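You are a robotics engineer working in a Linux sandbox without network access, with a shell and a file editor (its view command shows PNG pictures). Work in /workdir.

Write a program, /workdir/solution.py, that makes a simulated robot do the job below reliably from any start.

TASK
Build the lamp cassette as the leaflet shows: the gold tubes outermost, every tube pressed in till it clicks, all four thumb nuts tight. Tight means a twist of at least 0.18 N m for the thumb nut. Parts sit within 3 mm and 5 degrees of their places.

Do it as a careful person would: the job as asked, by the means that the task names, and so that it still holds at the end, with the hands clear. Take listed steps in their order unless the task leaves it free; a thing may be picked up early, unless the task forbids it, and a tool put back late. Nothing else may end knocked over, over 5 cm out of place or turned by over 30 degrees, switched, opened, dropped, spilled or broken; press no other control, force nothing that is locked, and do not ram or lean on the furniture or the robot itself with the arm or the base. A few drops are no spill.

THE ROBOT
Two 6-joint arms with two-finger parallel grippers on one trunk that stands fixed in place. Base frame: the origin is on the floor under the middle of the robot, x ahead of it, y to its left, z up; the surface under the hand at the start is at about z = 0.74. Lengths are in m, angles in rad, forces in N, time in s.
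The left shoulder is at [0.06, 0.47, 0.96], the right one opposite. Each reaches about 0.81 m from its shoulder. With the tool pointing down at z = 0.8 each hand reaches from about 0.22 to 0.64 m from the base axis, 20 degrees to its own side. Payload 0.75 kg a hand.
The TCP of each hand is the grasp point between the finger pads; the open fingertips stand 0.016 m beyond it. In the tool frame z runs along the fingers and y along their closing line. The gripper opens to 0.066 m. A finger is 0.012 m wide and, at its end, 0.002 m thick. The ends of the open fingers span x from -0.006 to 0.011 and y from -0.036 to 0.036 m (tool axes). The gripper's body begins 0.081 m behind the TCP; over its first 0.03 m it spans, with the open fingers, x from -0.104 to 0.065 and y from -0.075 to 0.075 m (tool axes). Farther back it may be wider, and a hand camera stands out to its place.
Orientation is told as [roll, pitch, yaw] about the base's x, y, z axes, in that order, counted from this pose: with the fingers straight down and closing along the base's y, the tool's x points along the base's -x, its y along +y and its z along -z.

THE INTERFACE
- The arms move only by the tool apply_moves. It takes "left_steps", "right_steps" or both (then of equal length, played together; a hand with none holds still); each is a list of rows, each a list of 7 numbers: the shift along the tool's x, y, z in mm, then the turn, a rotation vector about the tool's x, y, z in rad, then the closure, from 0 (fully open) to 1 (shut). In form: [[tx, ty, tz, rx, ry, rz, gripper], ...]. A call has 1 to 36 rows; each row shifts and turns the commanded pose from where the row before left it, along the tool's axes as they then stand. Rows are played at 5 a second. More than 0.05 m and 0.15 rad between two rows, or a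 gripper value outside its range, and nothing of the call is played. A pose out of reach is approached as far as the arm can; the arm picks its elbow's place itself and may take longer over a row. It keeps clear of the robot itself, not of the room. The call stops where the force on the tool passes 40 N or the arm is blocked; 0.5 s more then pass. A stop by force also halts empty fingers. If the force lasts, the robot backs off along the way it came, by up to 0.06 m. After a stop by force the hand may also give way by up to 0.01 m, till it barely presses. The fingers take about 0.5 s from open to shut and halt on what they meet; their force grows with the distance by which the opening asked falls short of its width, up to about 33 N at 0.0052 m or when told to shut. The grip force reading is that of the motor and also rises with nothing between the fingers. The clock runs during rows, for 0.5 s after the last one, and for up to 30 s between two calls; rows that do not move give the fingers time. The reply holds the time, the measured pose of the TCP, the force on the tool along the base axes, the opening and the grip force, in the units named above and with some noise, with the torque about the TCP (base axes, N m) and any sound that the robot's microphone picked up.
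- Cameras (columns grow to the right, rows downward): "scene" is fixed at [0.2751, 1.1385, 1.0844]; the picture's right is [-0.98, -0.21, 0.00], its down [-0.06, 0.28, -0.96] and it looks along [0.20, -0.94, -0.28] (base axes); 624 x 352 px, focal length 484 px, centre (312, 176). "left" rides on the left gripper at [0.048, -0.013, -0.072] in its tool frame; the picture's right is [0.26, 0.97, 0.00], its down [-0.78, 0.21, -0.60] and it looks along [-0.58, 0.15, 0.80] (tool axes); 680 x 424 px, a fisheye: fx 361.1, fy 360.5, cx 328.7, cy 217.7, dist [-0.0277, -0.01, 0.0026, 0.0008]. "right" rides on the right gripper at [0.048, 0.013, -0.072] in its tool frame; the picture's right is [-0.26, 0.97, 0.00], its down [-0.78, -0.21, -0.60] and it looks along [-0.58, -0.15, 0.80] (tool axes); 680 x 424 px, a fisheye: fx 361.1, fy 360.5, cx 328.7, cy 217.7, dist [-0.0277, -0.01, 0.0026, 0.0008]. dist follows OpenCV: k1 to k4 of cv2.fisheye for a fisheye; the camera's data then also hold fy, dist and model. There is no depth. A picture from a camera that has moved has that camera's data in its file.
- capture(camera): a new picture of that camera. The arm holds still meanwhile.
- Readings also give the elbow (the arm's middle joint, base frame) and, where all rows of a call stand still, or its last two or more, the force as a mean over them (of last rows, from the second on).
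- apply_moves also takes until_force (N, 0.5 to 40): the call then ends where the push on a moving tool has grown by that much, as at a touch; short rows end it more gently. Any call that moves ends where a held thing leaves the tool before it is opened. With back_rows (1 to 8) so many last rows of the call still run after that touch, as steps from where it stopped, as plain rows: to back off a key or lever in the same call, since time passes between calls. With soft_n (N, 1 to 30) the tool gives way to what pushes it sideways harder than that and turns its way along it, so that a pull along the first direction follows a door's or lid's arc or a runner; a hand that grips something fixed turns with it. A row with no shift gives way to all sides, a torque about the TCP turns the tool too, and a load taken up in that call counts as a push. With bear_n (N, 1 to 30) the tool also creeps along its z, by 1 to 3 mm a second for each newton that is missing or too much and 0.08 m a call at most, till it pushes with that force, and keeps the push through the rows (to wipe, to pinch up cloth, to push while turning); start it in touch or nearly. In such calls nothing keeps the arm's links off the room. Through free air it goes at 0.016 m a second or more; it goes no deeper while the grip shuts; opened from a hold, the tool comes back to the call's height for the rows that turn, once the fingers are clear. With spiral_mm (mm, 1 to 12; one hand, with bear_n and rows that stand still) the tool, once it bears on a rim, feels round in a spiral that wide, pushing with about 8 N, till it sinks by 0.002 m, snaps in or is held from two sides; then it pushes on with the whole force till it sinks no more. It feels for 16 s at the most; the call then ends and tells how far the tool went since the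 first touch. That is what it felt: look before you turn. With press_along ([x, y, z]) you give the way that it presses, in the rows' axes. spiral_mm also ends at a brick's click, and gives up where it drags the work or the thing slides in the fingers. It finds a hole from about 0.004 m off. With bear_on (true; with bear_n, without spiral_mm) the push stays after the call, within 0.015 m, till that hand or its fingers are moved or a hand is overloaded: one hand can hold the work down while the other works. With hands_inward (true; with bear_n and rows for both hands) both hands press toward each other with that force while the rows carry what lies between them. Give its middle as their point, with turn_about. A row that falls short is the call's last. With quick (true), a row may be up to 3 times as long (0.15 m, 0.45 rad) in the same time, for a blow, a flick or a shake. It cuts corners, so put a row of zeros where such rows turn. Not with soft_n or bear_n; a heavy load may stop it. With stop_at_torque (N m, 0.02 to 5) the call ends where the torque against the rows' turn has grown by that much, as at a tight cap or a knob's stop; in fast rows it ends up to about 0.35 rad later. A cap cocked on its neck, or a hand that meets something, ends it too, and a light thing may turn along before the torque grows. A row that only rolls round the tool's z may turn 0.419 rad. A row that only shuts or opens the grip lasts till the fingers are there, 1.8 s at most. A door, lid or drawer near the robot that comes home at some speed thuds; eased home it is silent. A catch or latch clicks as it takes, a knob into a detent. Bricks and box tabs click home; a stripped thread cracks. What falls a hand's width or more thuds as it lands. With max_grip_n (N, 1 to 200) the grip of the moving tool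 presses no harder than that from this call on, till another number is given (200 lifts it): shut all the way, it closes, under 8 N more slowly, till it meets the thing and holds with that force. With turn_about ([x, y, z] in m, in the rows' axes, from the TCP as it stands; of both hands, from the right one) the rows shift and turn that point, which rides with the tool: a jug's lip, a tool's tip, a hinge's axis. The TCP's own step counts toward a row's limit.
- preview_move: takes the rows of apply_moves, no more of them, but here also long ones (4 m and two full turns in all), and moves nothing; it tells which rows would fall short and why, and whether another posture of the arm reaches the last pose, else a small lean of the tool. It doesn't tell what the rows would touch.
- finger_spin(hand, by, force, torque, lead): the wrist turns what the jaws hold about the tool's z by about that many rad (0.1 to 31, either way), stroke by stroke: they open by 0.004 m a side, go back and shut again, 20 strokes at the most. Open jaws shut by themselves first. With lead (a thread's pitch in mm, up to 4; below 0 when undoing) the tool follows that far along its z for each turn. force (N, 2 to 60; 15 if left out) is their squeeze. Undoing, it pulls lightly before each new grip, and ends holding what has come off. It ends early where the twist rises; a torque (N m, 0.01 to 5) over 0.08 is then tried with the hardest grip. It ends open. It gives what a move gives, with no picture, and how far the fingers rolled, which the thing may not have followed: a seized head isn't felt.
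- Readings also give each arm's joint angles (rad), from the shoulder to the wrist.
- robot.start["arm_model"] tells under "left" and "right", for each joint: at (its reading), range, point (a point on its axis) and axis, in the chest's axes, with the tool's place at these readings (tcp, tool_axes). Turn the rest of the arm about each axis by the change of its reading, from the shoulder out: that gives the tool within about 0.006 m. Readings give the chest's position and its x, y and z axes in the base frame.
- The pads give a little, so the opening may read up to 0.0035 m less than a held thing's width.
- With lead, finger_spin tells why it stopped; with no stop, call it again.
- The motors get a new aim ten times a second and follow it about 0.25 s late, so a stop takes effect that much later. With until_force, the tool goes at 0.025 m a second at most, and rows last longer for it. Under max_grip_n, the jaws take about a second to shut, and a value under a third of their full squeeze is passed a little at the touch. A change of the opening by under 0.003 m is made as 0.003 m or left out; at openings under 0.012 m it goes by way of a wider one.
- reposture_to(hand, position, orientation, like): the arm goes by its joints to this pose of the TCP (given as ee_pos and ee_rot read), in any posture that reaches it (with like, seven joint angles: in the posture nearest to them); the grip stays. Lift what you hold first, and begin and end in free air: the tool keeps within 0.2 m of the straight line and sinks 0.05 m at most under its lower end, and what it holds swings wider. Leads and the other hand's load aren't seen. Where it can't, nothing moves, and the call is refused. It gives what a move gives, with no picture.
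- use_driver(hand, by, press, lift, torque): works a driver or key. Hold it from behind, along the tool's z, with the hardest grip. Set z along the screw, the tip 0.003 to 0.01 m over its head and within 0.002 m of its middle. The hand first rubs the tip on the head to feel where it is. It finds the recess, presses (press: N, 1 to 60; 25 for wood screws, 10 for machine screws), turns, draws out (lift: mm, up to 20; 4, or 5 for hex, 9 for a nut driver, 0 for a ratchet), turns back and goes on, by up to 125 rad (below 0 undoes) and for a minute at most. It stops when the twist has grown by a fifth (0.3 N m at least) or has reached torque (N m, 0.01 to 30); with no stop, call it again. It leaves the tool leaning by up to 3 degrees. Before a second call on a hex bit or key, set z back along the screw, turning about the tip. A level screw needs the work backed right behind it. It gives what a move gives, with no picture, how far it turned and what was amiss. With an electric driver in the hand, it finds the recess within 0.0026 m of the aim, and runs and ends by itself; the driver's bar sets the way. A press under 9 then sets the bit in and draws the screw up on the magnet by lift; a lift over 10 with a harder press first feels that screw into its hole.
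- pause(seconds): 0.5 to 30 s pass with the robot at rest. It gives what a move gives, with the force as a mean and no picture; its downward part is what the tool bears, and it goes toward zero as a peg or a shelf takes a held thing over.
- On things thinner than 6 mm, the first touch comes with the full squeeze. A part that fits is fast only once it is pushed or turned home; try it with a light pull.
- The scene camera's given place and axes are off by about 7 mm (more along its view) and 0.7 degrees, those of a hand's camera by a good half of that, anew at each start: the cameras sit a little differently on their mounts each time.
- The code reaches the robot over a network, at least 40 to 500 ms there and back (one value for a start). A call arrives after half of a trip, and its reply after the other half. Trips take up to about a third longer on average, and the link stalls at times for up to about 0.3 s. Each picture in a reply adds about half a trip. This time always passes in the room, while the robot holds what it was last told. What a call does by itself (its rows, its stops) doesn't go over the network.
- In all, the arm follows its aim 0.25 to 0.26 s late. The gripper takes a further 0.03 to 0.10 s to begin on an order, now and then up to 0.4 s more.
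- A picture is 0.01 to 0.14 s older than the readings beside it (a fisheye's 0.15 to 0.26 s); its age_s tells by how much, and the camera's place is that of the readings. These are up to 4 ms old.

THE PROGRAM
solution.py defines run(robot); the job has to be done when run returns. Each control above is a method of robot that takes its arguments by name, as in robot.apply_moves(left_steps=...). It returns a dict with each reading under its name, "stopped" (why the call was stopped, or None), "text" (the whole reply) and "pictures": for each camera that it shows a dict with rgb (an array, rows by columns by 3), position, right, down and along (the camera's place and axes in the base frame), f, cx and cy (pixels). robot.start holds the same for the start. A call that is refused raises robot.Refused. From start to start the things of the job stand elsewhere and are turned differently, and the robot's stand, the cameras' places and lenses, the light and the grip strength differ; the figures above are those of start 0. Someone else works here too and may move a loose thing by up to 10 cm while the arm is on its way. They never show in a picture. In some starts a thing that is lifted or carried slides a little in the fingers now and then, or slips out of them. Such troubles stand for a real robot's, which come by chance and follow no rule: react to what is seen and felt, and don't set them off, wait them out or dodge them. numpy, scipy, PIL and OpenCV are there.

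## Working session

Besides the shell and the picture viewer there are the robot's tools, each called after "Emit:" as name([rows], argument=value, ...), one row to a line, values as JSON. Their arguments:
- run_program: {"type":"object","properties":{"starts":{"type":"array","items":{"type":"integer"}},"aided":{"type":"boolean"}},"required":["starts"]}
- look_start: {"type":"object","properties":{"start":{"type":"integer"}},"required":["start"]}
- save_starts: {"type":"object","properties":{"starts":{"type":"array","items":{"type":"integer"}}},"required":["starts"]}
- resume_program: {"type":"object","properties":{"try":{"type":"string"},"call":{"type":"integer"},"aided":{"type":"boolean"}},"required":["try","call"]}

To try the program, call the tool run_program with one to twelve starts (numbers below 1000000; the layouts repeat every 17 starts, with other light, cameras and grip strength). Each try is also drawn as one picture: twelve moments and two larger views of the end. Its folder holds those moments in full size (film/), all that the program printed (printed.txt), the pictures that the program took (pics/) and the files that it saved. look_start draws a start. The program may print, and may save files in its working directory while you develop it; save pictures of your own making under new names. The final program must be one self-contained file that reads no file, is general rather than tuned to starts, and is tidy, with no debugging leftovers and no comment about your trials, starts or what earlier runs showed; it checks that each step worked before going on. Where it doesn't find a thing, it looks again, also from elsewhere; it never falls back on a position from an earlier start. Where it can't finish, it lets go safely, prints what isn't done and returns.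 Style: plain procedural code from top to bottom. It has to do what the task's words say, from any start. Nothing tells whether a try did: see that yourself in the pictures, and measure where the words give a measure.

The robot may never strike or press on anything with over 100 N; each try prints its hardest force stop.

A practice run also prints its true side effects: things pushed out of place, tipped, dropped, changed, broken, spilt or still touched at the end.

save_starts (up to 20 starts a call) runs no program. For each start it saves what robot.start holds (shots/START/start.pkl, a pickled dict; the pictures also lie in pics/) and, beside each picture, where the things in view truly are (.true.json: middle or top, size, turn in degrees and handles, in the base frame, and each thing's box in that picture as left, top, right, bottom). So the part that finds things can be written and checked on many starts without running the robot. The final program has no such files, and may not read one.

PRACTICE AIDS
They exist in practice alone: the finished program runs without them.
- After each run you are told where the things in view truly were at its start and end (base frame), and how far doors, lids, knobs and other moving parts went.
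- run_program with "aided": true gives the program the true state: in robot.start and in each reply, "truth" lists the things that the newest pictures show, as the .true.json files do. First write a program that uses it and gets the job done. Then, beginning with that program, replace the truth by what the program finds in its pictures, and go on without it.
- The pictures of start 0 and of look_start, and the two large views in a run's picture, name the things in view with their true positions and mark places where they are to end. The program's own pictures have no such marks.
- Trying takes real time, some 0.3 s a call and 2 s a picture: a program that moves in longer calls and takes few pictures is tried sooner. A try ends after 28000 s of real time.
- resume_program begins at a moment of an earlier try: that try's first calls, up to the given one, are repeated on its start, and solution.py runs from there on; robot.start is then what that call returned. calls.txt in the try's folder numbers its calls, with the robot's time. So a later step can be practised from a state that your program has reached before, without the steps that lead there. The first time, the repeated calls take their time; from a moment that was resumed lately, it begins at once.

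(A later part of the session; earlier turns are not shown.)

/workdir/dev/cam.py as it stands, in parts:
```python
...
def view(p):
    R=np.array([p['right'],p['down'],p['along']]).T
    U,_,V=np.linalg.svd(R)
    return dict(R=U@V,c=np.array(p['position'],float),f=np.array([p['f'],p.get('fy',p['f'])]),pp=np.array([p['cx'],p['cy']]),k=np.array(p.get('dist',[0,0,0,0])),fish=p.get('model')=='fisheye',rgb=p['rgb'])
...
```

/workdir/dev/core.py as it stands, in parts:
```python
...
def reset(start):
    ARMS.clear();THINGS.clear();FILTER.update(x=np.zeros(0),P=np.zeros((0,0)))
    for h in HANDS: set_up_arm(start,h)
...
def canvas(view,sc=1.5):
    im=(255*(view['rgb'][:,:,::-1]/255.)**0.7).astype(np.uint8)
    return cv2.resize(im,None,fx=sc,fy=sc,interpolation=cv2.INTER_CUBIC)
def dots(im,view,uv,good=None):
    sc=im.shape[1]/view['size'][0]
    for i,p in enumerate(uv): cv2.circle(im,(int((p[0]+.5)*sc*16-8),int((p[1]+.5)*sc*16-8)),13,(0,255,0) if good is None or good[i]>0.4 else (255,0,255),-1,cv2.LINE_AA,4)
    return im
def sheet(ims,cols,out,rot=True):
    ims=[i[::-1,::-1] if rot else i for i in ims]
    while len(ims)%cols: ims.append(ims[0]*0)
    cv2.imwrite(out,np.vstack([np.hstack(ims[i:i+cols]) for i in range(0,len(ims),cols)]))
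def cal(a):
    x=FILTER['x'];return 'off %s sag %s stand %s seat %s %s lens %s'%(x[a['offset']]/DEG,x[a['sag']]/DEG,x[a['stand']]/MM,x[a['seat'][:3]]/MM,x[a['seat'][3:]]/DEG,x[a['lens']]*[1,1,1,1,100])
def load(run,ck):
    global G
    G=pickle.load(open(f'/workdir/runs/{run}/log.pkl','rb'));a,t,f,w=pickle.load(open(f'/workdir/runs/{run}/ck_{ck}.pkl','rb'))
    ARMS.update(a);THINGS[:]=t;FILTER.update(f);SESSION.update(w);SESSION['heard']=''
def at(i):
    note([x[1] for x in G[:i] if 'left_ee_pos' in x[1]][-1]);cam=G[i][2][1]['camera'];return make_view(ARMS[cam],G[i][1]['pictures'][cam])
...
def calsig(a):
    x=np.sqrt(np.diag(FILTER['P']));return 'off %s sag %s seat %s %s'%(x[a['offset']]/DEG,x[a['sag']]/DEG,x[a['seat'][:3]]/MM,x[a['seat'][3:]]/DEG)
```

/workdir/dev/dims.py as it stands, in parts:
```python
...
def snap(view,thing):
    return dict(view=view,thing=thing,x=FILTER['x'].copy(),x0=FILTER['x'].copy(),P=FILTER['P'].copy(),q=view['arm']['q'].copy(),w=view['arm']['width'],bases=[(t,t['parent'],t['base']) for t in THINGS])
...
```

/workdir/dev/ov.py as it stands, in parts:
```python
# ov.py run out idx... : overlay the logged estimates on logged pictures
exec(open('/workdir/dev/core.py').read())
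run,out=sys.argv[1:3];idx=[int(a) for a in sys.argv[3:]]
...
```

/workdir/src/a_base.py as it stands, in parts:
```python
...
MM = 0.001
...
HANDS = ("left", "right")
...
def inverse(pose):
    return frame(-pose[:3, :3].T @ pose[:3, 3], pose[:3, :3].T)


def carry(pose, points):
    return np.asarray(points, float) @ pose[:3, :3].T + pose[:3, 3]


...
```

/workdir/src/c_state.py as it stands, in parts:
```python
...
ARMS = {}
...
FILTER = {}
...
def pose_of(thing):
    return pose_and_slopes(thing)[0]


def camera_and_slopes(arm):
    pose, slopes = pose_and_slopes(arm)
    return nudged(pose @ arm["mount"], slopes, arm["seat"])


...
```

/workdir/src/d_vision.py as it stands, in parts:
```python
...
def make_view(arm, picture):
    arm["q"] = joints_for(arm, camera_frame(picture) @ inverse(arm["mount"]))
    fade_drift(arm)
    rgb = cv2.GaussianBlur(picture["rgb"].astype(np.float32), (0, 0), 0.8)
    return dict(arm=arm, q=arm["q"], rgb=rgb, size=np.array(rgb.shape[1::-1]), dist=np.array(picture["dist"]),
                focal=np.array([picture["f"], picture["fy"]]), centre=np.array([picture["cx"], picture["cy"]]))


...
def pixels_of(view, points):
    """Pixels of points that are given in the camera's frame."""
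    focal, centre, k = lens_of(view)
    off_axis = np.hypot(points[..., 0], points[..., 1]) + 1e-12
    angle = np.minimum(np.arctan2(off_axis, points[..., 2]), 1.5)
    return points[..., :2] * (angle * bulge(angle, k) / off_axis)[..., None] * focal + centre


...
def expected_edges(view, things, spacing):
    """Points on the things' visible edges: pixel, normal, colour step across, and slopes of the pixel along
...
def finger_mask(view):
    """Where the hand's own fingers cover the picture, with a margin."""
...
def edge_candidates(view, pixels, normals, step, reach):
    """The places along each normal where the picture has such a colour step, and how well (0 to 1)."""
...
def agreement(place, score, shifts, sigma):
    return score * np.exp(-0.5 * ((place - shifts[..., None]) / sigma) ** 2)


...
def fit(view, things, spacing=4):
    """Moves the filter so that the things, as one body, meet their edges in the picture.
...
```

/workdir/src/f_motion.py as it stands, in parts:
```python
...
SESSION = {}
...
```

Emit:
run_program(starts=[16], aided=true)

```text
start 16: the program ran to its end; ended at 113 s after 258 calls; force stops 0; side effects: none; picture: runs/036_start16/film.png
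truly, at the start (base frame, m): cassette housing middle [0.399, 0.074, 0.771], turned -1.0 degrees; wire guard middle [0.446, -0.159, 0.753], turned -83.0 degrees; end cover middle [0.454, 0.577, 0.75], turned 7.0 degrees; end cover middle [0.43, -0.389, 0.75], turned -128.0 degrees; gold quartz tube middle [0.379, 0.324, 0.761], turned -96.0 degrees; ruby quartz tube middle [0.345, 0.327, 0.761], turned -96.0 degrees; ruby quartz tube middle [0.413, 0.321, 0.761], turned -96.0 degrees; ruby quartz tube middle [0.514, 0.311, 0.761], turned -96.0 degrees; ruby quartz tube middle [0.447, 0.318, 0.761], turned -96.0 degrees; gold quartz tube middle [0.481, 0.314, 0.761], turned -96.0 degrees; thumb nut middle [0.266, 0.442, 0.749], turned -104.0 degrees; thumb nut middle [0.376, 0.578, 0.749], turned -103.0 degrees; thumb nut middle [0.267, 0.494, 0.749], turned 154.0 degrees; thumb nut middle [0.247, 0.254, 0.749], turned 47.0 degrees; lamp cradle middle [0.431, 0.319, 0.749], turned -96.0 degrees; cassette leaflet middle [0.697, 0.222, 0.873], turned -87.0 degrees
truly, at the end (base frame, m): cassette housing middle [0.399, 0.074, 0.771], turned -1.0 degrees; wire guard middle [0.446, -0.159, 0.753], turned -83.0 degrees; end cover middle [0.454, 0.577, 0.75], turned 7.0 degrees; end cover middle [0.43, -0.389, 0.75], turned -128.0 degrees; gold quartz tube middle [0.379, 0.324, 0.761], turned -96.0 degrees; ruby quartz tube middle [0.345, 0.327, 0.761], turned -96.0 degrees; ruby quartz tube middle [0.413, 0.321, 0.761], turned -96.0 degrees; ruby quartz tube middle [0.514, 0.311, 0.761], turned -96.0 degrees; ruby quartz tube middle [0.447, 0.318, 0.761], turned -96.0 degrees; gold quartz tube middle [0.481, 0.314, 0.761], turned -96.0 degrees; thumb nut middle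 [0.266, 0.442, 0.749], turned -104.0 degrees; thumb nut middle [0.376, 0.578, 0.749], turned -103.0 degrees; thumb nut middle [0.267, 0.494, 0.749], turned 154.0 degrees; thumb nut middle [0.247, 0.254, 0.749], turned 47.0 degrees; lamp cradle middle [0.431, 0.319, 0.749], turned -96.0 degrees
er 0.95 [0. 0. 0.] | finger 0.88 [0. 0. 0.]
[4 t=13] at 0.28 0.0 [280.1  -0.4 849.2]
-151:(280 -1|-1 -0|0.06) -163:(279 -1|3 5|0.02) -174:(279 -1|2 4|0.03)  174:(279 -0|2 4|0.03)  163:(279 -1|2 4|0.03)  151:(279 -1|2 4|0.00)  140:(279 -1|-2 -3|0.01)  129:(279 -1|1 4|0.02)  117:(279 -1|2 3|0.01)  106:(279 -2|1 2|0.02)   94:(279 -2|1 2|0.00)   83:(278 -2|-5 -11|0.04)
[18 t=30] at 0.255 0.0 [254.6  -0.6 848.7]
-149:(254 -1|4 7|0.00) -160:(254 -1|-1 -1|0.02) -172:(254 -1|-0 -2|0.00)  177:(254 -1|1 3|0.01)  165:(254 -1|0 -2|0.00)  154:(254 -1|1 4|0.01)  142:(254 -2|-0 -3|0.04)  131:(254 -1|-0 -3|0.01)  120:(254 -1|-1 -3|0.03)  108:(254 -1|-1 -2|0.03)   96:(254 -2|-2 -5|0.00)   85:(253 -3|-6 -13|0.05)
[33 t=48] at 0.235 0.0 [235.3   0.3 850.2]
-147:(235 -1|2 4|0.02) -158:(235 -1|0 -1|0.01) -170:(235 -1|2 4|-0.01)  179:(235 -1|-2 -2|-0.02)  168:(235 -2|-1 -2|0.04)  156:(235 -2|-1 -1|0.01)  145:(235 -2|-1 -2|0.03)  133:(235 -2|-2 -8|0.00)  122:(234 -2|-3 -8|0.00)  110:(234 -2|-3 -8|0.00)   99:(234 -2|-2 -9|0.02)   87:(234 -3|-2 -7|0.02)
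[47 t=66] at 0.235 -0.09 [235.  -89.3 850.8]
-151:(235 -90|-2 -2|0.00) -162:(234 -90|-0 0|0.10) -174:(234 -90|-1 -3|0.00)  175:(234 -90|2 3|0.05)  163:(233 -92|-4 -5|0.00)  152:(233 -91|0 1|0.06)  140:(233 -92|-1 -3|0.04)  129:(233 -92|-2 -4|0.05)  118:(233 -91|-2 -3|0.04)  106:(233 -91|-0 -3|0.02)   95:(233 -91|-1 1|0.06)   83:(234 -92|-1 0|0.05)
0.29 every row is in reach
0.275 every row is in reach
0.26 every row is in reach
0.245 every row is in reach
0.23 every row is in reach
0.215 every row is in reach
0.2 every row is in reach
0.185 right hand would fall short: row 1 (row 1: the arm would meet the robot's body; short by 0.032 m and 0.489 rad; no clear posture reaches the last pose from here; it does with the tool turned by [0.0, 
0 [(0, np.float64(0.185)), (45, np.float64(0.2)), (90, np.float64(0.2)), (135, np.float64(0.2)), (160, np.float64(0.185)), (180, np.float64(0.185)), (200, np.float64(0.185)), (225, np.float64(0.2)), (270, np.float64(0.2))]
-0.1 [(0, np.float64(0.185)), (45, np.float64(0.2)), (90, np.float64(0.2)), (135, np.float64(0.2)), (160, np.float64(0.2)), (180, np.float64(0.185)), (200, np.float64(0.185)), (225, np.float64(0.2)), (270, np.float64(0.2))]
-0.18 [(0, np.float64(0.185)), (45, np.float64(0.2)), (90, np.float64(0.2)), (135, np.float64(0.2)), (160, np.float64(0.2)), (180, np.float64(0.185)), (200, np.float64(0.185)), (225, np.float64(0.2)), (270, np.float64(0.2))]
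calls 259 pictures 2 real 75 cpu 1
```

```bash
cd /workdir && cat > /tmp/a.py <<'E'
exec(open('/workdir/dev/core.py').read())
ims=[]
for ck,i in ((17,1299),(18,1396),(10,5),(10,9)):
    load('035_start16',ck)
    S,a,t=pickle.load(open('runs/035_start16/snap.pkl','rb'))
    v=at(i);FILTER['x']=S[i]['x'].copy();arm=v['arm']
    im=canvas(v,1.25)
    px,nr,st,sl=expected_edges(v,arm['fingers'],3);pl,sc=edge_candidates(v,px,nr,st,4);dots(im,v,px,agreement(pl,sc,np.zeros(len(px)),1.0).max(1));ims.append(im)
    print(i,cal(arm),calsig(arm))
    s=arm['seat'];FILTER['P'][s[:3],s[:3]]+=(3*MM)**2
    print(fit(v,arm['fingers']),cal(arm))
sheet(ims,2,'v/a.png')
for run,cks in (('034_start16',(2,4,7,10)),('035_start16',(11,13))):
  for ck in cks:
    try: load(run,ck)
    except Exception as e: print(e);continue
    for h in HANDS: print(run,ck,h,cal(ARMS[h]),ARMS[h]['arrival']*1e3)
E
python3 /tmp/a.py
```

```text
1299 off [-0.99  0.37 -0.29  1.77  1.54 -2.62] sag [ 0.45  0.5  -0.5 ] stand [ 0.25  0.34 -1.84] seat [0.84 1.91 7.84] [-0.72  0.18  0.  ] lens [ 0.41 -1.26 -1.31 -0.97 -0.27] off [0.42 0.37 0.42 0.3  0.35 0.45] sag [0.34 0.74 1.02] seat [0.09 0.06 0.1 ] [0.06 0.08 0.03]
0.9587628865979382 off [-0.99  0.37 -0.3   1.77  1.55 -2.62] sag [ 0.45  0.5  -0.51] stand [ 0.25  0.34 -1.85] seat [0.87 1.78 8.25] [-0.73  0.18  0.01] lens [ 0.44 -1.25 -1.31 -0.97 -0.27]
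1396 off [-0.58  0.03 -0.79  0.2   1.25 -1.56] sag [ 0.93 -0.64 -1.31] stand [-8.73 -0.19 -0.05] seat [1.91 2.2  3.62] [-0.52  0.54 -0.43] lens [-2.06 -2.12  0.67 -0.42  0.21] off [0.33 0.49 0.54 0.29 0.38 0.4 ] sag [0.6  1.02 1.1 ] seat [0.18 0.13 0.15] [0.09 0.11 0.05]
0.6779372872374838 off [-0.58  0.02 -0.79  0.19  1.25 -1.58] sag [ 0.92 -0.63 -1.31] stand [-8.73 -0.21 -0.08] seat [ 3.69  3.55 -1.85] [-0.5   0.53 -0.42] lens [-2.07 -2.12  0.67 -0.42  0.21]
5 off [-0.15 -0.66  0.03  0.22  1.42 -0.38] sag [-0.56  0.04  0.08] stand [-2.06 -3.2   2.49] seat [1.81 2.26 3.9 ] [-0.45  0.42 -0.65] lens [-1.19  0.06  0.76  0.06  0.13] off [0.51 0.67 0.68 0.44 0.61 0.61] sag [1.13 1.13 1.14] seat [0.71 0.48 0.64] [0.29 0.34 0.11]
1.0 off [ 0.02 -0.54 -0.04  0.01  1.61 -0.17] sag [-0.57  0.05  0.09] stand [-2.07 -3.12  2.51] seat [2.63 2.24 3.02] [-0.57  0.56 -0.56] lens [-1.08  0.07 -0.03 -0.43  0.12]
9 off [-0.27 -0.74  0.09  0.46  1.51 -0.62] sag [-0.63  0.04  0.02] stand [-1.88 -2.96  2.37] seat [2.44 2.14 4.07] [-0.52  0.2  -0.73] lens [-1.35  0.01  1.41  0.25  0.01] off [0.51 0.67 0.68 0.44 0.61 0.61] sag [1.13 1.13 1.14] seat [0.71 0.48 0.64] [0.29 0.34 0.11]
0.9912722032203304 off [-0.02 -0.6   0.02  0.15  1.72 -0.3 ] sag [-0.64  0.05  0.03] stand [-1.89 -2.83  2.39] seat [2.92 2.04 3.56] [-0.64  0.41 -0.61] lens [-1.27  0.03  0.3  -0.3   0.  ]
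034_start16 2 left off [-1.3  -1.08 -0.08  2.05  2.73 -2.17] sag [-0.06 -0.07 -0.  ] stand [ 0.85  0.98 -0.08] seat [0.92 1.5  6.  ] [-0.49  0.    0.01] lens [ 7.54  0.1  -2.11 -3.92 -0.92] [0. 0. 0. 0. 0. 0.]
034_start16 2 right off [ 0.53 -0.65 -0.94  0.48  2.87  0.45] sag [0.06 0.09 0.02] stand [-1.09 -1.52  0.45] seat [1.19 1.6  3.23] [-0.42  0.62 -0.53] lens [ 1.09 -0.02 -0.13 -2.89 -0.06] [0. 0. 0. 0. 0. 0.]
034_start16 4 left off [-1.39 -0.57 -0.15  2.2   2.15 -2.32] sag [-1.02 -0.02  0.25] stand [ 1.06  0.47 -1.52] seat [1.52 1.72 7.19] [-0.45 -0.15  0.01] lens [ 2.81 -0.41 -0.96 -3.27 -0.36] [-0.46 -0.67  2.52  1.87  0.58 -1.46]
034_start16 4 right off [ 0.43 -0.62 -0.89  0.47  2.87  0.41] sag [0.05 0.09 0.03] stand [-1.53 -2.98  0.43] seat [1.17 1.49 3.34] [-0.38  0.64 -0.53] lens [ 0.67  0.01 -0.07 -3.55  0.03] [0. 0. 0. 0. 0. 0.]
034_start16 7 left off [-1.29 -0.06 -0.13  2.17  1.76 -2.13] sag [-0.38  0.56  0.62] stand [ 1.31  0.61 -1.73] seat [1.26 1.88 7.68] [-0.39  0.05 -0.02] lens [ 1.65 -1.52 -0.65 -3.26 -0.49] [-0.48 -2.15  6.93  1.43 -6.54 -2.67]
034_start16 7 right off [ 0.41 -0.64 -0.9   0.4   2.88  0.51] sag [0.05 0.09 0.02] stand [-1.67 -3.05  0.46] seat [1.02 1.61 3.4 ] [-0.43  0.63 -0.53] lens [ 0.34  0.07 -0.65 -2.75  0.06] [0. 0. 0. 0. 0. 0.]
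034_start16 10 left off [-1.27  0.01 -0.11  2.08  1.64 -2.01] sag [-0.25  0.57  0.36] stand [ 1.17  0.95 -1.34] seat [0.8  1.72 7.88] [-0.56  0.28 -0.05] lens [ 1.58 -1.44 -0.93 -2.67 -0.49] [-0.66 -1.48  3.25  2.28 -2.09 -0.15]
034_start16 10 right off [ 0.44 -0.65 -0.87  0.37  2.85  0.52] sag [0.05 0.08 0.02] stand [-1.52 -3.21  0.45] seat [0.99 1.63 3.43] [-0.44  0.62 -0.53] lens [ 0.24  0.07 -0.82 -2.65  0.07] [0. 0. 0. 0. 0. 0.]
035_start16 11 left off [-0.77 -0.33  0.19  2.13  1.76 -2.35] sag [-0.26  0.82  0.21] stand [ 0.54  1.28 -0.58] seat [0.81 1.84 7.87] [-0.59  0.28 -0.03] lens [ 1.57 -1.27 -0.91 -1.99 -0.46] [-0.53 -0.91  1.03  1.82  1.27 -0.33]
035_start16 11 right off [-0.74  0.56 -0.74  0.78  1.49 -2.55] sag [ 1.66 -0.99 -1.41] stand [-8.12 -1.41 -1.45] seat [2.38 2.41 3.6 ] [-0.46  0.41 -0.47] lens [-2.23 -2.46  1.25 -0.21  0.28] [ 0.71  1.11 13.34 -2.55 -6.72 -4.  ]
035_start16 13 left off [-1.13  0.59 -0.31  2.    1.35 -2.2 ] sag [-0.03  0.44 -0.07] stand [ 0.17  0.3  -0.23] seat [0.91 2.   8.06] [-0.63  0.2   0.02] lens [ 0.22 -1.35 -0.94 -0.95 -0.2 ] [ 1.96  3.19 -0.03 -2.67  3.06  3.94]
035_start16 13 right off [-0.63  0.07 -0.57  0.83  0.84 -1.48] sag [ 0.99 -0.66 -1.32] stand [-8.55 -0.25 -0.26] seat [2.15 2.18 3.69] [-0.52  0.41 -0.46] lens [-2.11 -2.13  0.72 -0.42  0.21] [ -1.15 -13.7   -3.6    1.81  12.55  -4.12]
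```

View /workdir/v/a.png

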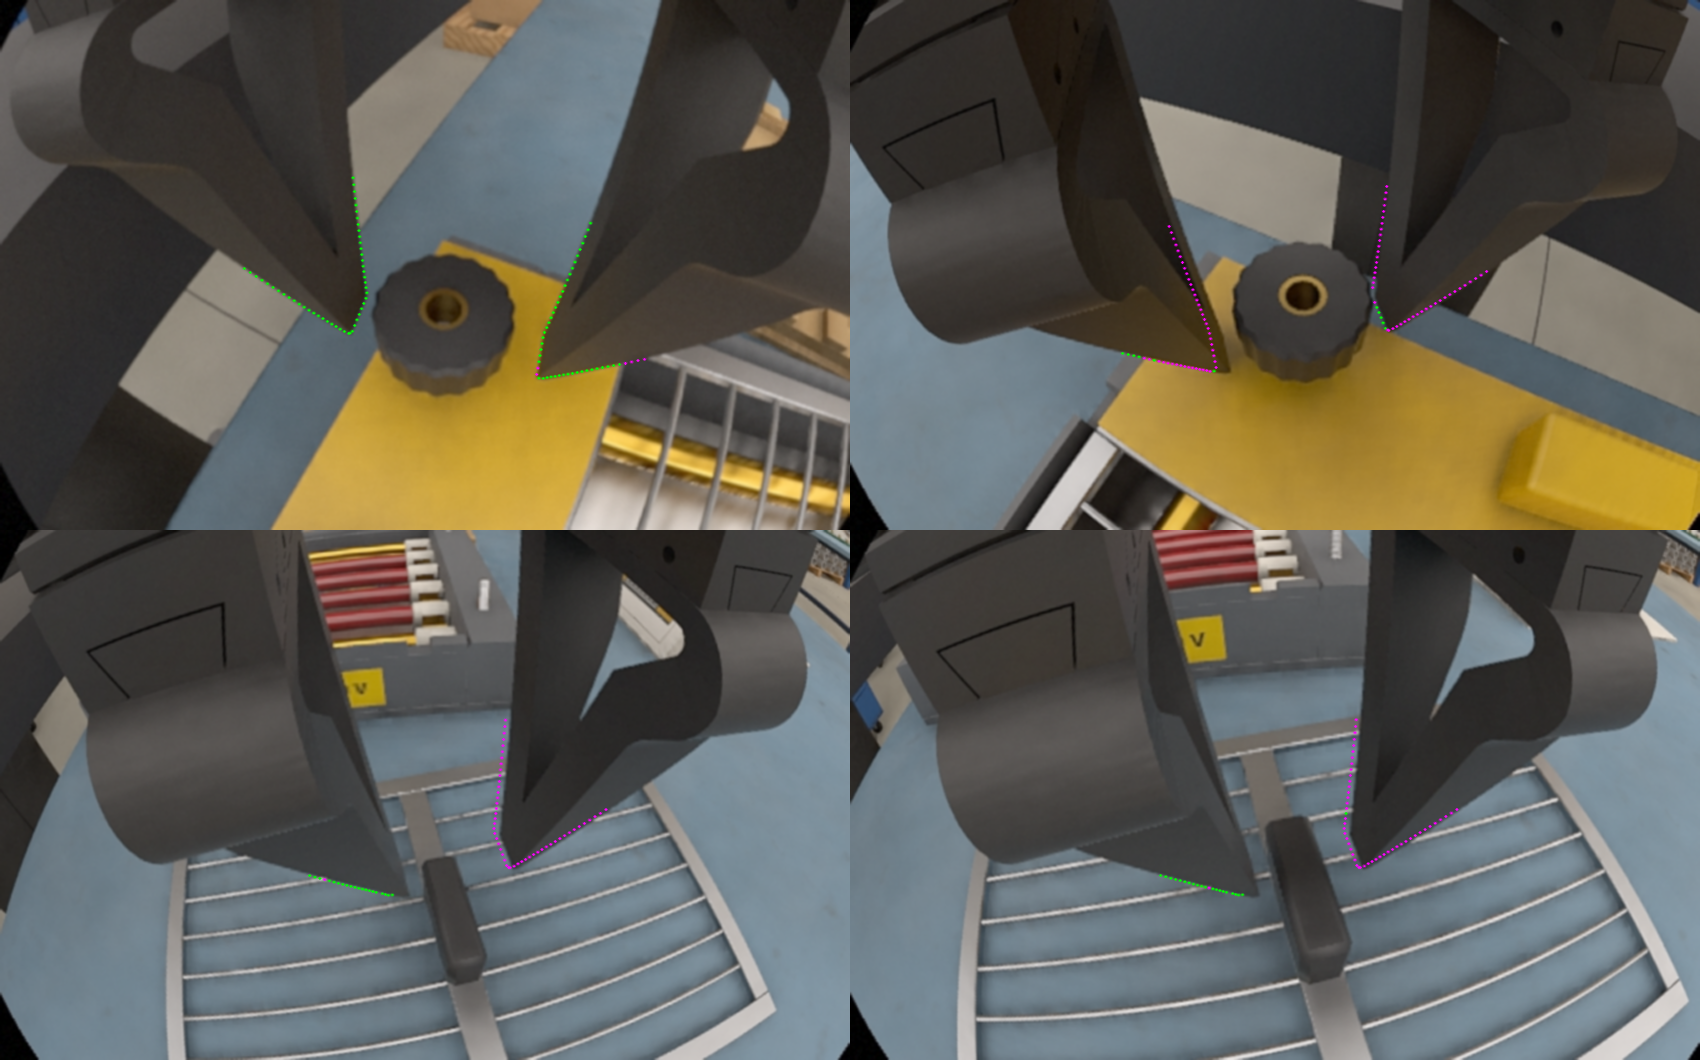

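```bash
cd /workdir && cat > /tmp/a.py <<'E'
exec(open('/workdir/dev/core.py').read())
def study(run,hand,idx=None,n=14):
    global G
    G=pickle.load(open(f'runs/{run}/log.pkl','rb'));st=pickle.load(open('shots/16/start.pkl','rb'))
    I=[i for i,e in enumerate(G) if e[2] and e[2][0]=='capture' and e[2][1]['camera']==hand]
    out=[]
    for i in I:
        r=[x[1] for x in G[:i] if 'left_ee_pos' in x[1]][-1]
        if r[hand+'_finger_force']>2: continue
        out.append((r[hand+'_grip_width'],i))
    out.sort();out=out[::max(1,len(out)//n)]
    for w,i in out:
        reset(st);SESSION['heard']='';v=at(i);arm=v['arm'];q=fit(v,arm['fingers'])
        tip=carry(inverse(camera_and_slopes(arm)[0])@pose_of(arm),[0,0,0.015])/MM
        print(run,hand,i,'w %.1f q %.2f'%(w/MM,q or 0),'tip',tip,'range %.1f'%np.linalg.norm(tip),'seat',FILTER['x'][arm['seat'][:3]]/MM)
study('034_start16','right',n=4);study('035_start16','right');study('034_start16','left',n=10);study('035_start16','left',n=12)
E
python3 /tmp/a.py
```

```text
034_start16 right 344 w 52.9 q 0.87 tip [ -0.8  -14.89  99.36] range 100.5 seat [0.87 1.54 2.36]
034_start16 right 461 w 52.9 q 0.98 tip [ -3.47 -16.63 104.9 ] range 106.3 seat [ 3.69  3.36 -3.19]
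034_start16 right 454 w 53.2 q 0.84 tip [ -0.89 -15.04  99.41] range 100.5 seat [1.   1.78 2.31]
034_start16 right 357 w 65.9 q 0.89 tip [ -0.42 -14.83  98.93] range 100.0 seat [0.53 1.44 2.78]
035_start16 right 5 w 25.1 q 1.00 tip [ -2.74 -15.97 101.88] range 103.2 seat [ 3.03  2.74 -0.16]
035_start16 right 9 w 25.1 q 1.00 tip [ -2.71 -16.01 101.97] range 103.3 seat [ 2.95  2.78 -0.25]
035_start16 right 742 w 25.4 q 1.00 tip [ -2.79 -15.9  101.67] range 102.9 seat [3.03 2.65 0.05]
035_start16 right 1412 w 38.1 q 0.66 tip [ -3.69 -16.92 104.61] range 106.0 seat [ 4.05  3.78 -2.88]
035_start16 right 1463 w 38.1 q 0.64 tip [ -3.74 -16.94 104.22] range 105.7 seat [ 4.17  3.84 -2.47]
035_start16 right 1490 w 38.1 q 0.81 tip [ -1.65 -15.29 100.3 ] range 101.5 seat [1.79 1.97 1.41]
035_start16 right 1494 w 38.1 q 0.45 tip [ -2.83 -18.16 109.5 ] range 111.0 seat [ 3.19  4.86 -7.79]
035_start16 right 1498 w 38.1 q 0.64 tip [ -3.74 -16.9  104.14] range 105.6 seat [ 4.16  3.8  -2.39]
035_start16 right 1514 w 38.1 q 0.66 tip [ -3.71 -16.89 104.53] range 106.0 seat [ 4.1   3.74 -2.79]
035_start16 right 1547 w 38.1 q 0.70 tip [ -1.7  -15.37 100.12] range 101.3 seat [1.86 2.11 1.61]
035_start16 right 1392 w 38.3 q 0.57 tip [ -3.74 -16.92 104.33] range 105.8 seat [ 4.16  3.81 -2.59]
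035_start16 right 1396 w 38.3 q 0.65 tip [ -3.74 -16.96 104.39] range 105.8 seat [ 4.14  3.86 -2.64]
035_start16 right 1439 w 38.3 q 0.79 tip [ -1.66 -15.28 100.36] range 101.5 seat [1.81 1.95 1.36]
035_start16 right 1443 w 38.3 q 0.42 tip [ -2.65 -18.53 110.78] range 112.3 seat [ 3.04  5.19 -9.07]
035_start16 right 1447 w 38.3 q 0.64 tip [ -3.77 -16.9  104.3 ] range 105.7 seat [ 4.19  3.78 -2.56]
035_start16 right 746 w 52.4 q 0.87 tip [ -0.86 -14.94  99.47] range 100.6 seat [0.93 1.58 2.24]
035_start16 right 750 w 52.4 q 0.98 tip [ -3.52 -16.71 104.95] range 106.3 seat [ 3.75  3.46 -3.23]
035_start16 right 920 w 53.5 q 0.73 tip [ -0.98 -15.06  99.77] range 100.9 seat [1.1  1.68 1.94]
035_start16 right 1051 w 65.3 q 0.83 tip [ -0.41 -14.84  99.11] range 100.2 seat [0.51 1.42 2.6 ]
035_start16 right 973 w 65.9 q 0.81 tip [ -0.46 -14.8   99.  ] range 100.1 seat [0.57 1.37 2.7 ]
035_start16 right 979 w 65.9 q 0.71 tip [ -0.68 -14.77  99.1 ] range 100.2 seat [0.87 1.28 2.59]
034_start16 left 111 w 20.5 q 1.00 tip [ -1.52 -15.01  94.19] range 95.4 seat [0.91 2.2  5.95]
034_start16 left 119 w 20.5 q 0.94 tip [ -1.54 -15.04  94.09] range 95.3 seat [0.89 2.2  6.05]
034_start16 left 160 w 20.5 q 0.92 tip [ -1.46 -15.08  94.24] range 95.5 seat [0.74 2.27 5.89]
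034_start16 left 202 w 20.5 q 0.94 tip [ -1.53 -15.19  94.13] range 95.4 seat [0.93 2.46 6.02]
034_start16 left 210 w 20.5 q 0.96 tip [ -1.4  -14.94  93.78] range 95.0 seat [0.68 2.11 6.35]
034_start16 left 250 w 20.5 q 1.00 tip [ -1.45 -14.9   93.81] range 95.0 seat [0.76 2.04 6.32]
034_start16 left 294 w 20.5 q 0.57 tip [ -1.67 -15.29  95.01] range 96.2 seat [1.1  2.43 5.12]
034_start16 left 302 w 20.5 q 1.00 tip [ -1.47 -14.96  93.97] range 95.2 seat [0.8  2.12 6.16]
034_start16 left 69 w 21.1 q 0.89 tip [ -1.59 -15.21  94.85] range 96.1 seat [0.94 2.39 5.29]
034_start16 left 43 w 62.9 q 1.00 tip [ -1.97 -14.38  93.56] range 94.7 seat [1.36 1.38 6.55]
034_start16 left 59 w 62.9 q 0.99 tip [ -2.03 -14.42  93.6 ] range 94.7 seat [1.46 1.42 6.52]
034_start16 left 7 w 65.9 q 0.94 tip [ -1.65 -14.35  93.78] range 94.9 seat [0.98 1.27 6.32]
034_start16 left 13 w 65.9 q 0.94 tip [ -1.97 -14.32  93.69] range 94.8 seat [1.41 1.23 6.41]
034_start16 left 19 w 65.9 q 0.91 tip [ -1.62 -14.33  93.86] range 95.0 seat [0.9  1.25 6.23]
034_start16 left 65 w 65.9 q 0.88 tip [ -1.75 -14.39  93.66] range 94.8 seat [1.1  1.35 6.45]
035_start16 left 1351 w 37.8 q 0.68 tip [ -1.81 -14.74  93.33] range 94.5 seat [1.19 1.91 6.8 ]
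035_start16 left 1327 w 38.1 q 0.69 tip [ -1.8  -14.86  93.78] range 95.0 seat [1.18 2.02 6.35]
035_start16 left 1359 w 38.1 q 0.66 tip [ -1.82 -14.74  93.38] range 94.6 seat [1.21 1.9  6.75]
035_start16 left 1154 w 38.3 q 0.95 tip [ -1.55 -14.58  93.75] range 94.9 seat [0.83 1.61 6.36]
035_start16 left 1238 w 38.6 q 0.87 tip [ -1.41 -14.52  93.43] range 94.6 seat [0.62 1.56 6.69]
035_start16 left 1290 w 38.9 q 0.91 tip [ -1.49 -14.61  93.29] range 94.4 seat [0.78 1.7  6.83]
035_start16 left 1191 w 39.2 q 1.00 tip [ -1.65 -14.73  94.1 ] range 95.3 seat [0.95 1.77 6.02]
035_start16 left 1105 w 39.4 q 0.95 tip [ -1.7  -14.59  93.79] range 94.9 seat [1.03 1.65 6.33]
035_start16 left 34 w 62.6 q 0.40 tip [ -1.82 -14.42  93.38] range 94.5 seat [1.16 1.52 6.74]
035_start16 left 968 w 65.3 q 0.93 tip [ -1.8  -14.29  93.84] range 94.9 seat [1.16 1.16 6.25]
035_start16 left 1101 w 65.3 q 0.93 tip [ -1.8 -14.3  93.9] range 95.0 seat [1.14 1.19 6.19]
035_start16 left 925 w 65.6 q 1.00 tip [ -1.73 -14.27  93.63] range 94.7 seat [1.06 1.19 6.47]
035_start16 left 1056 w 65.6 q 0.82 tip [ -1.7  -14.3   93.95] range 95.0 seat [1.01 1.19 6.15]
```

```bash
cd /workdir && cat > /tmp/a.py <<'E'
exec(open('/workdir/dev/core.py').read())
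st=pickle.load(open('shots/16/start.pkl','rb'));ims=[]
def show(run,i,seat):
    global G
    G=pickle.load(open(f'runs/{run}/log.pkl','rb'));reset(st);SESSION['heard']='';v=at(i);arm=v['arm'];FILTER['x'][arm['seat'][:3]]=np.array(seat)*MM
    sc=4;im=(255*(G[i][1]['pictures'][arm['name']]['rgb'][:,:,::-1]/255.)**0.55).astype(np.uint8);im=cv2.resize(im,None,fx=sc,fy=sc,interpolation=cv2.INTER_CUBIC)
    cam=inverse(camera_and_slopes(arm)[0]);row=[]
    for f in arm['fingers']:
        b=f['shape']['solids'][0]
        for e in b['edges']:
            px=pixels_of(v,carry(cam@pose_of(f),np.linspace(e[0],e[1],14)));dots(im,v,px)
        c=(pixels_of(v,carry(cam@pose_of(f),[0,0,0.008]))*sc).astype(int)
        row.append(np.pad(im,((300,300),(300,300),(0,0)))[c[1]+300-170:c[1]+300+200,c[0]+300-200:c[0]+300+200][::-1,::-1].copy())
    r=np.hstack(row);cv2.putText(r,'%s %d %s'%(arm['name'],i,seat),(5,20),0,0.6,(0,255,255),2);ims.append(r)
show('034_start16',344,[.87,1.54,2.36]);show('034_start16',344,[3.69,3.36,-3.19])
show('035_start16',973,[.57,1.37,2.7]);show('035_start16',973,[3.69,3.36,-3.19])
show('035_start16',925,[1.06,1.19,6.47]);show('035_start16',1191,[.95,1.77,6.02])
sheet(ims,2,'v/a.png',False)
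E
python3 /tmp/a.py
```

```text
(no output)
```

View /workdir/v/a.png

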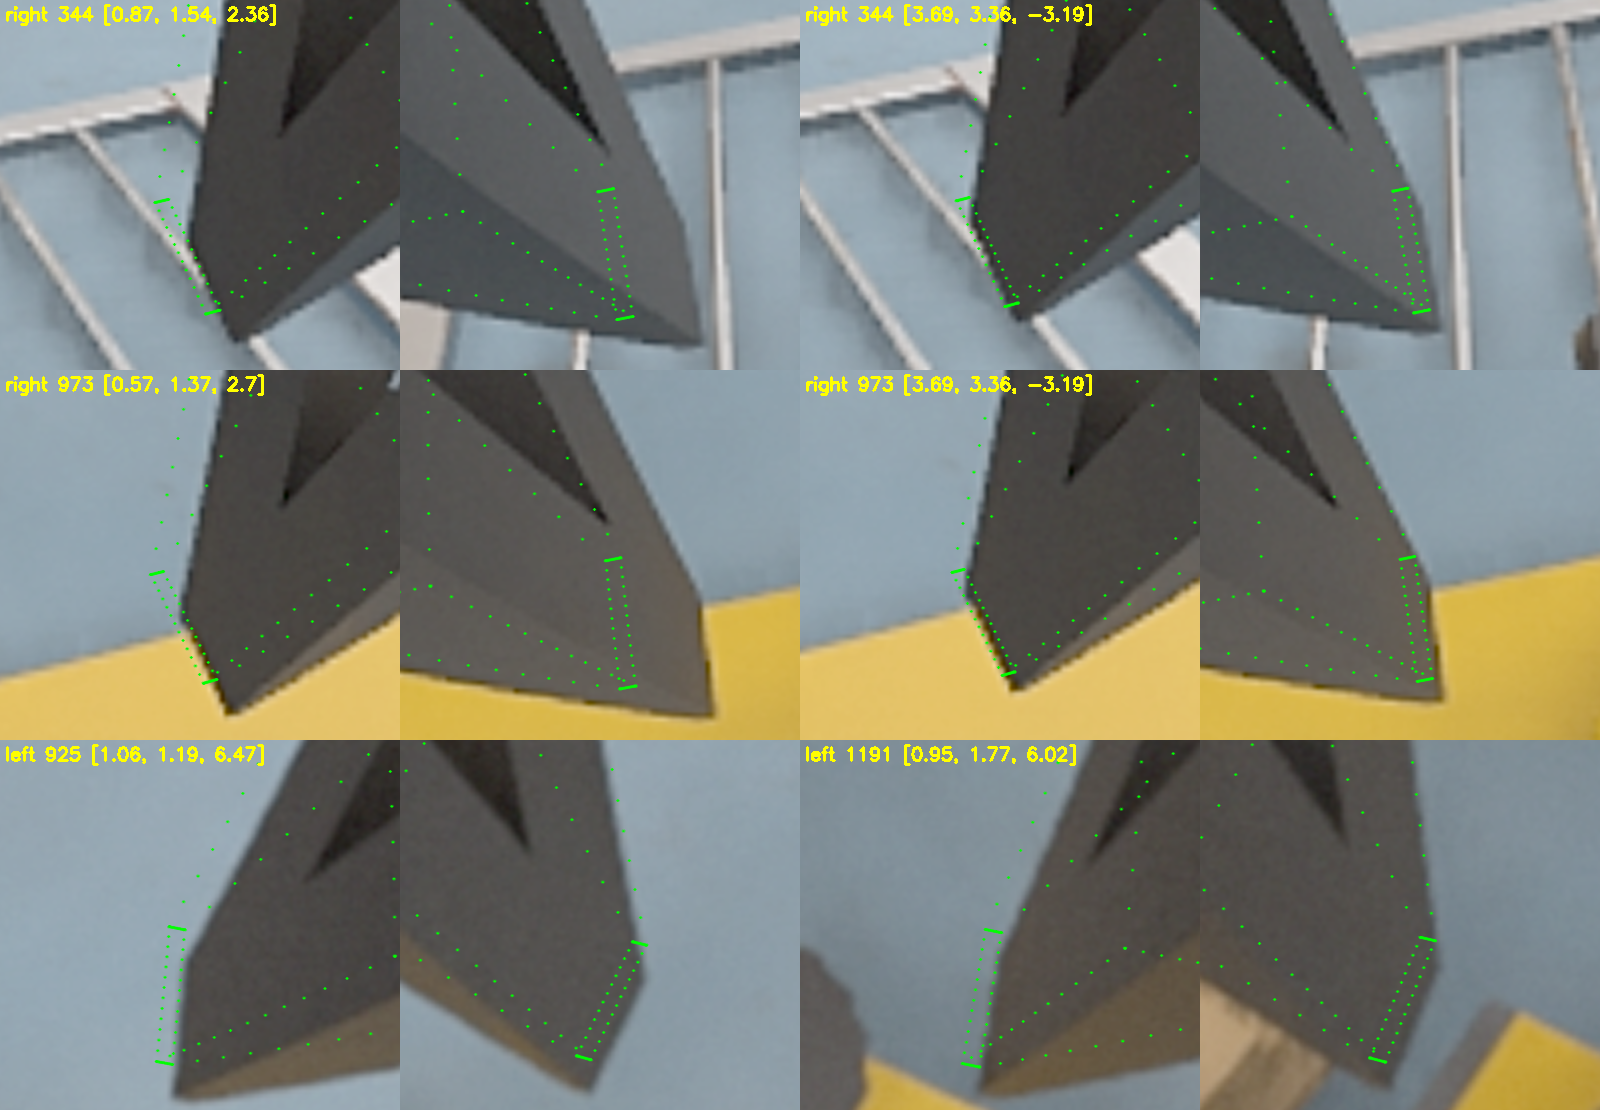

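```bash
cd /workdir && ls shots | tr '\n' ' '; cat > /tmp/a.py <<'E'
exec(open('/workdir/dev/core.py').read())
def flat(view,p=60):
    floor=np.percentile(view["rgb"][finger_mask(view)>0],p,axis=0).astype(np.float32)
    return dict(view,rgb=np.maximum(view["rgb"],floor))
for s in sorted(map(int,os.listdir('shots'))):
    st=pickle.load(open(f'shots/{s}/start.pkl','rb'));line='%3d'%s
    for h in HANDS:
        for mode in (0,1):
            res=[]
            for dz in (0,-5,5):
                reset(st);arm=ARMS[h];FILTER['x'][arm['seat'][2]]=dz*MM;v=make_view(arm,st['pictures'][h])
                q=fit(flat(v) if mode else v,arm['fingers']);tip=carry(inverse(camera_and_slopes(arm)[0])@pose_of(arm),[0,0,0.015])/MM
                res.append('%.0f/%.0f'%(np.linalg.norm(tip),100*(q or 0)))
            line+=' | '+' '.join(res)
    print(line)
E
python3 /tmp/a.py
```

```text
0 1 10 11 12 13 14 15 16 2 3 4 5 6 7 8 9   0 | 102/94 102/94 101/94 | 102/88 102/87 101/87 | 102/100 102/100 101/100 | 102/100 103/100 101/100
  1 | 99/91 100/92 98/90 | 99/83 100/82 99/83 | 97/92 98/92 97/92 | 97/93 98/93 97/93
  2 | 106/89 107/89 105/89 | 106/85 107/84 105/84 | 100/95 101/95 99/95 | 100/95 101/95 93/89
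  3 | 100/98 100/98 99/98 | 100/95 100/94 99/95 | 101/94 101/94 100/94 | 101/94 101/94 100/94
  4 | 108/93 108/93 107/93 | 108/93 108/93 107/93 | 100/99 101/99 100/99 | 100/99 101/99 100/99
  5 | 98/95 98/95 97/95 | 98/95 102/63 97/94 | 103/96 103/96 102/96 | 103/96 104/96 102/96
  6 | 103/98 104/98 102/98 | 103/91 104/92 102/91 | 106/97 107/97 105/97 | 106/97 107/97 105/97
  7 | 96/97 96/97 95/97 | 96/96 96/96 95/97 | 96/96 96/95 95/96 | 96/95 97/95 95/96
  8 | 100/97 100/97 99/97 | 100/94 100/94 99/94 | 101/100 101/100 100/100 | 101/100 101/100 100/100
  9 | 104/94 105/93 104/93 | 104/90 105/90 104/89 | 101/97 102/97 100/98 | 101/97 102/97 100/98
 10 | 101/93 102/93 101/93 | 101/91 102/91 101/90 | 105/97 106/97 104/97 | 105/97 106/97 104/97
 11 | 106/95 107/95 106/95 | 106/94 107/94 106/94 | 97/100 98/100 97/100 | 98/100 98/100 97/100
 12 | 99/94 99/94 98/94 | 99/89 99/88 98/89 | 101/98 102/98 100/98 | 101/98 102/98 100/98
 13 | 109/82 110/83 91/79 | 109/81 110/83 109/81 | 102/98 103/98 102/98 | 102/98 103/98 102/98
 14 | 98/86 99/86 98/86 | 98/86 99/86 98/86 | 97/100 98/100 97/100 | 98/100 98/100 97/100
 15 | 99/96 99/96 98/96 | 99/94 99/94 98/94 | 100/91 107/58 99/91 | 100/90 100/91 99/91
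 16 | 95/95 95/95 94/95 | 95/95 96/94 94/94 | 106/99 107/99 99/88 | 100/88 107/98 100/88
```

```bash
cd /workdir && cat > /tmp/a.py <<'E'
exec(open('/workdir/dev/core.py').read())
for s in sorted(map(int,os.listdir('shots'))):
    st=pickle.load(open(f'shots/{s}/start.pkl','rb'));line='%3d'%s
    for h in HANDS:
            res=[]
            for k in range(12):
                reset(st);arm=ARMS[h];v=make_view(arm,st['pictures'][h])
                q=fit(v,arm['fingers'],2);tip=carry(inverse(camera_and_slopes(arm)[0])@pose_of(arm),[0,0,0.015])/MM
                res.append('%.0f/%.0f'%(np.linalg.norm(tip),100*(q or 0)))
            from collections import Counter
            line+=' | %s'%dict(Counter(res))
    print(line)
E
time python3 /tmp/a.py
```

```text
  0 | {'102/93': 12} | {'102/100': 12}
  1 | {'99/90': 12} | {'97/91': 12}
  2 | {'106/88': 10, '100/86': 2} | {'100/95': 12}
  3 | {'100/97': 12} | {'101/94': 12}
  4 | {'101/84': 2, '108/92': 10} | {'100/98': 12}
  5 | {'98/94': 12} | {'103/95': 12}
  6 | {'103/97': 12} | {'106/97': 12}
  7 | {'96/97': 12} | {'96/96': 12}
  8 | {'100/97': 12} | {'101/100': 12}
  9 | {'104/93': 12} | {'101/96': 12}
 10 | {'101/92': 12} | {'105/97': 10, '98/89': 2}
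 11 | {'106/94': 12} | {'97/100': 12}
 12 | {'99/94': 12} | {'101/97': 12}
 13 | {'109/82': 8, '97/88': 1, '103/72': 2, '92/78': 1} | {'102/98': 12}
 14 | {'98/86': 12} | {'97/99': 12}
 15 | {'99/95': 12} | {'100/91': 11, '94/85': 1}
 16 | {'95/94': 12} | {'100/88': 8, '106/99': 4}
real	0m13.378s
user	0m13.368s
sys	0m0.055s
```

```bash
cd /workdir && cat > /tmp/a.py <<'E'
exec(open('/workdir/dev/core.py').read())
from collections import Counter
ims=[]
def flat(view,p):
    floor=np.percentile(view["rgb"][finger_mask(view)>0],p,axis=0).astype(np.float32)
    return dict(view,rgb=np.maximum(view["rgb"],floor)),floor
for s,h in ((2,'left'),(4,'left'),(13,'left'),(10,'right'),(15,'right'),(16,'right')):
    st=pickle.load(open(f'shots/{s}/start.pkl','rb'));line='%3d'%s
    for p in (60,80,88):
            res=[]
            for k in range(12):
                reset(st);arm=ARMS[h];v=make_view(arm,st['pictures'][h]);w,fl=flat(v,p)
                q=fit(w,arm['fingers'],2);tip=carry(inverse(camera_and_slopes(arm)[0])@pose_of(arm),[0,0,0.015])/MM
                res.append('%.0f/%.0f'%(np.linalg.norm(tip),100*(q or 0)))
            line+=' | %s %s'%(fl.astype(int),dict(Counter(res)))
    print(line)
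    im=canvas(v,1.2);px=expected_edges(v,arm['fingers'],4)[0];ims.append(dots(im,v,px)[100:420])
sheet(ims,2,'v/a.png')
E
time python3 /tmp/a.py
```

```text
  2 | [30 28 25] {'106/85': 12} | [39 37 34] {'106/66': 12} | [99 98 67] {'107/21': 12}
  4 | [21 19 18] {'108/92': 12} | [27 25 23] {'108/90': 12} | [59 55 47] {'109/59': 12}
 13 | [28 26 24] {'109/82': 12} | [35 33 31] {'110/78': 12} | [65 62 55] {'110/62': 12}
 10 | [26 25 24] {'105/97': 12} | [34 33 32] {'105/97': 12} | [55 52 39] {'106/96': 12}
 15 | [27 27 25] {'100/91': 12} | [37 37 33] {'100/89': 12} | [88 93 77] {'101/39': 12}
 16 | [23 22 21] {'106/98': 11, '100/88': 1} | [30 29 28] {'106/97': 12} | [64 59 50] {'107/88': 12}
real	0m8.643s
user	0m8.568s
sys	0m0.195s
```

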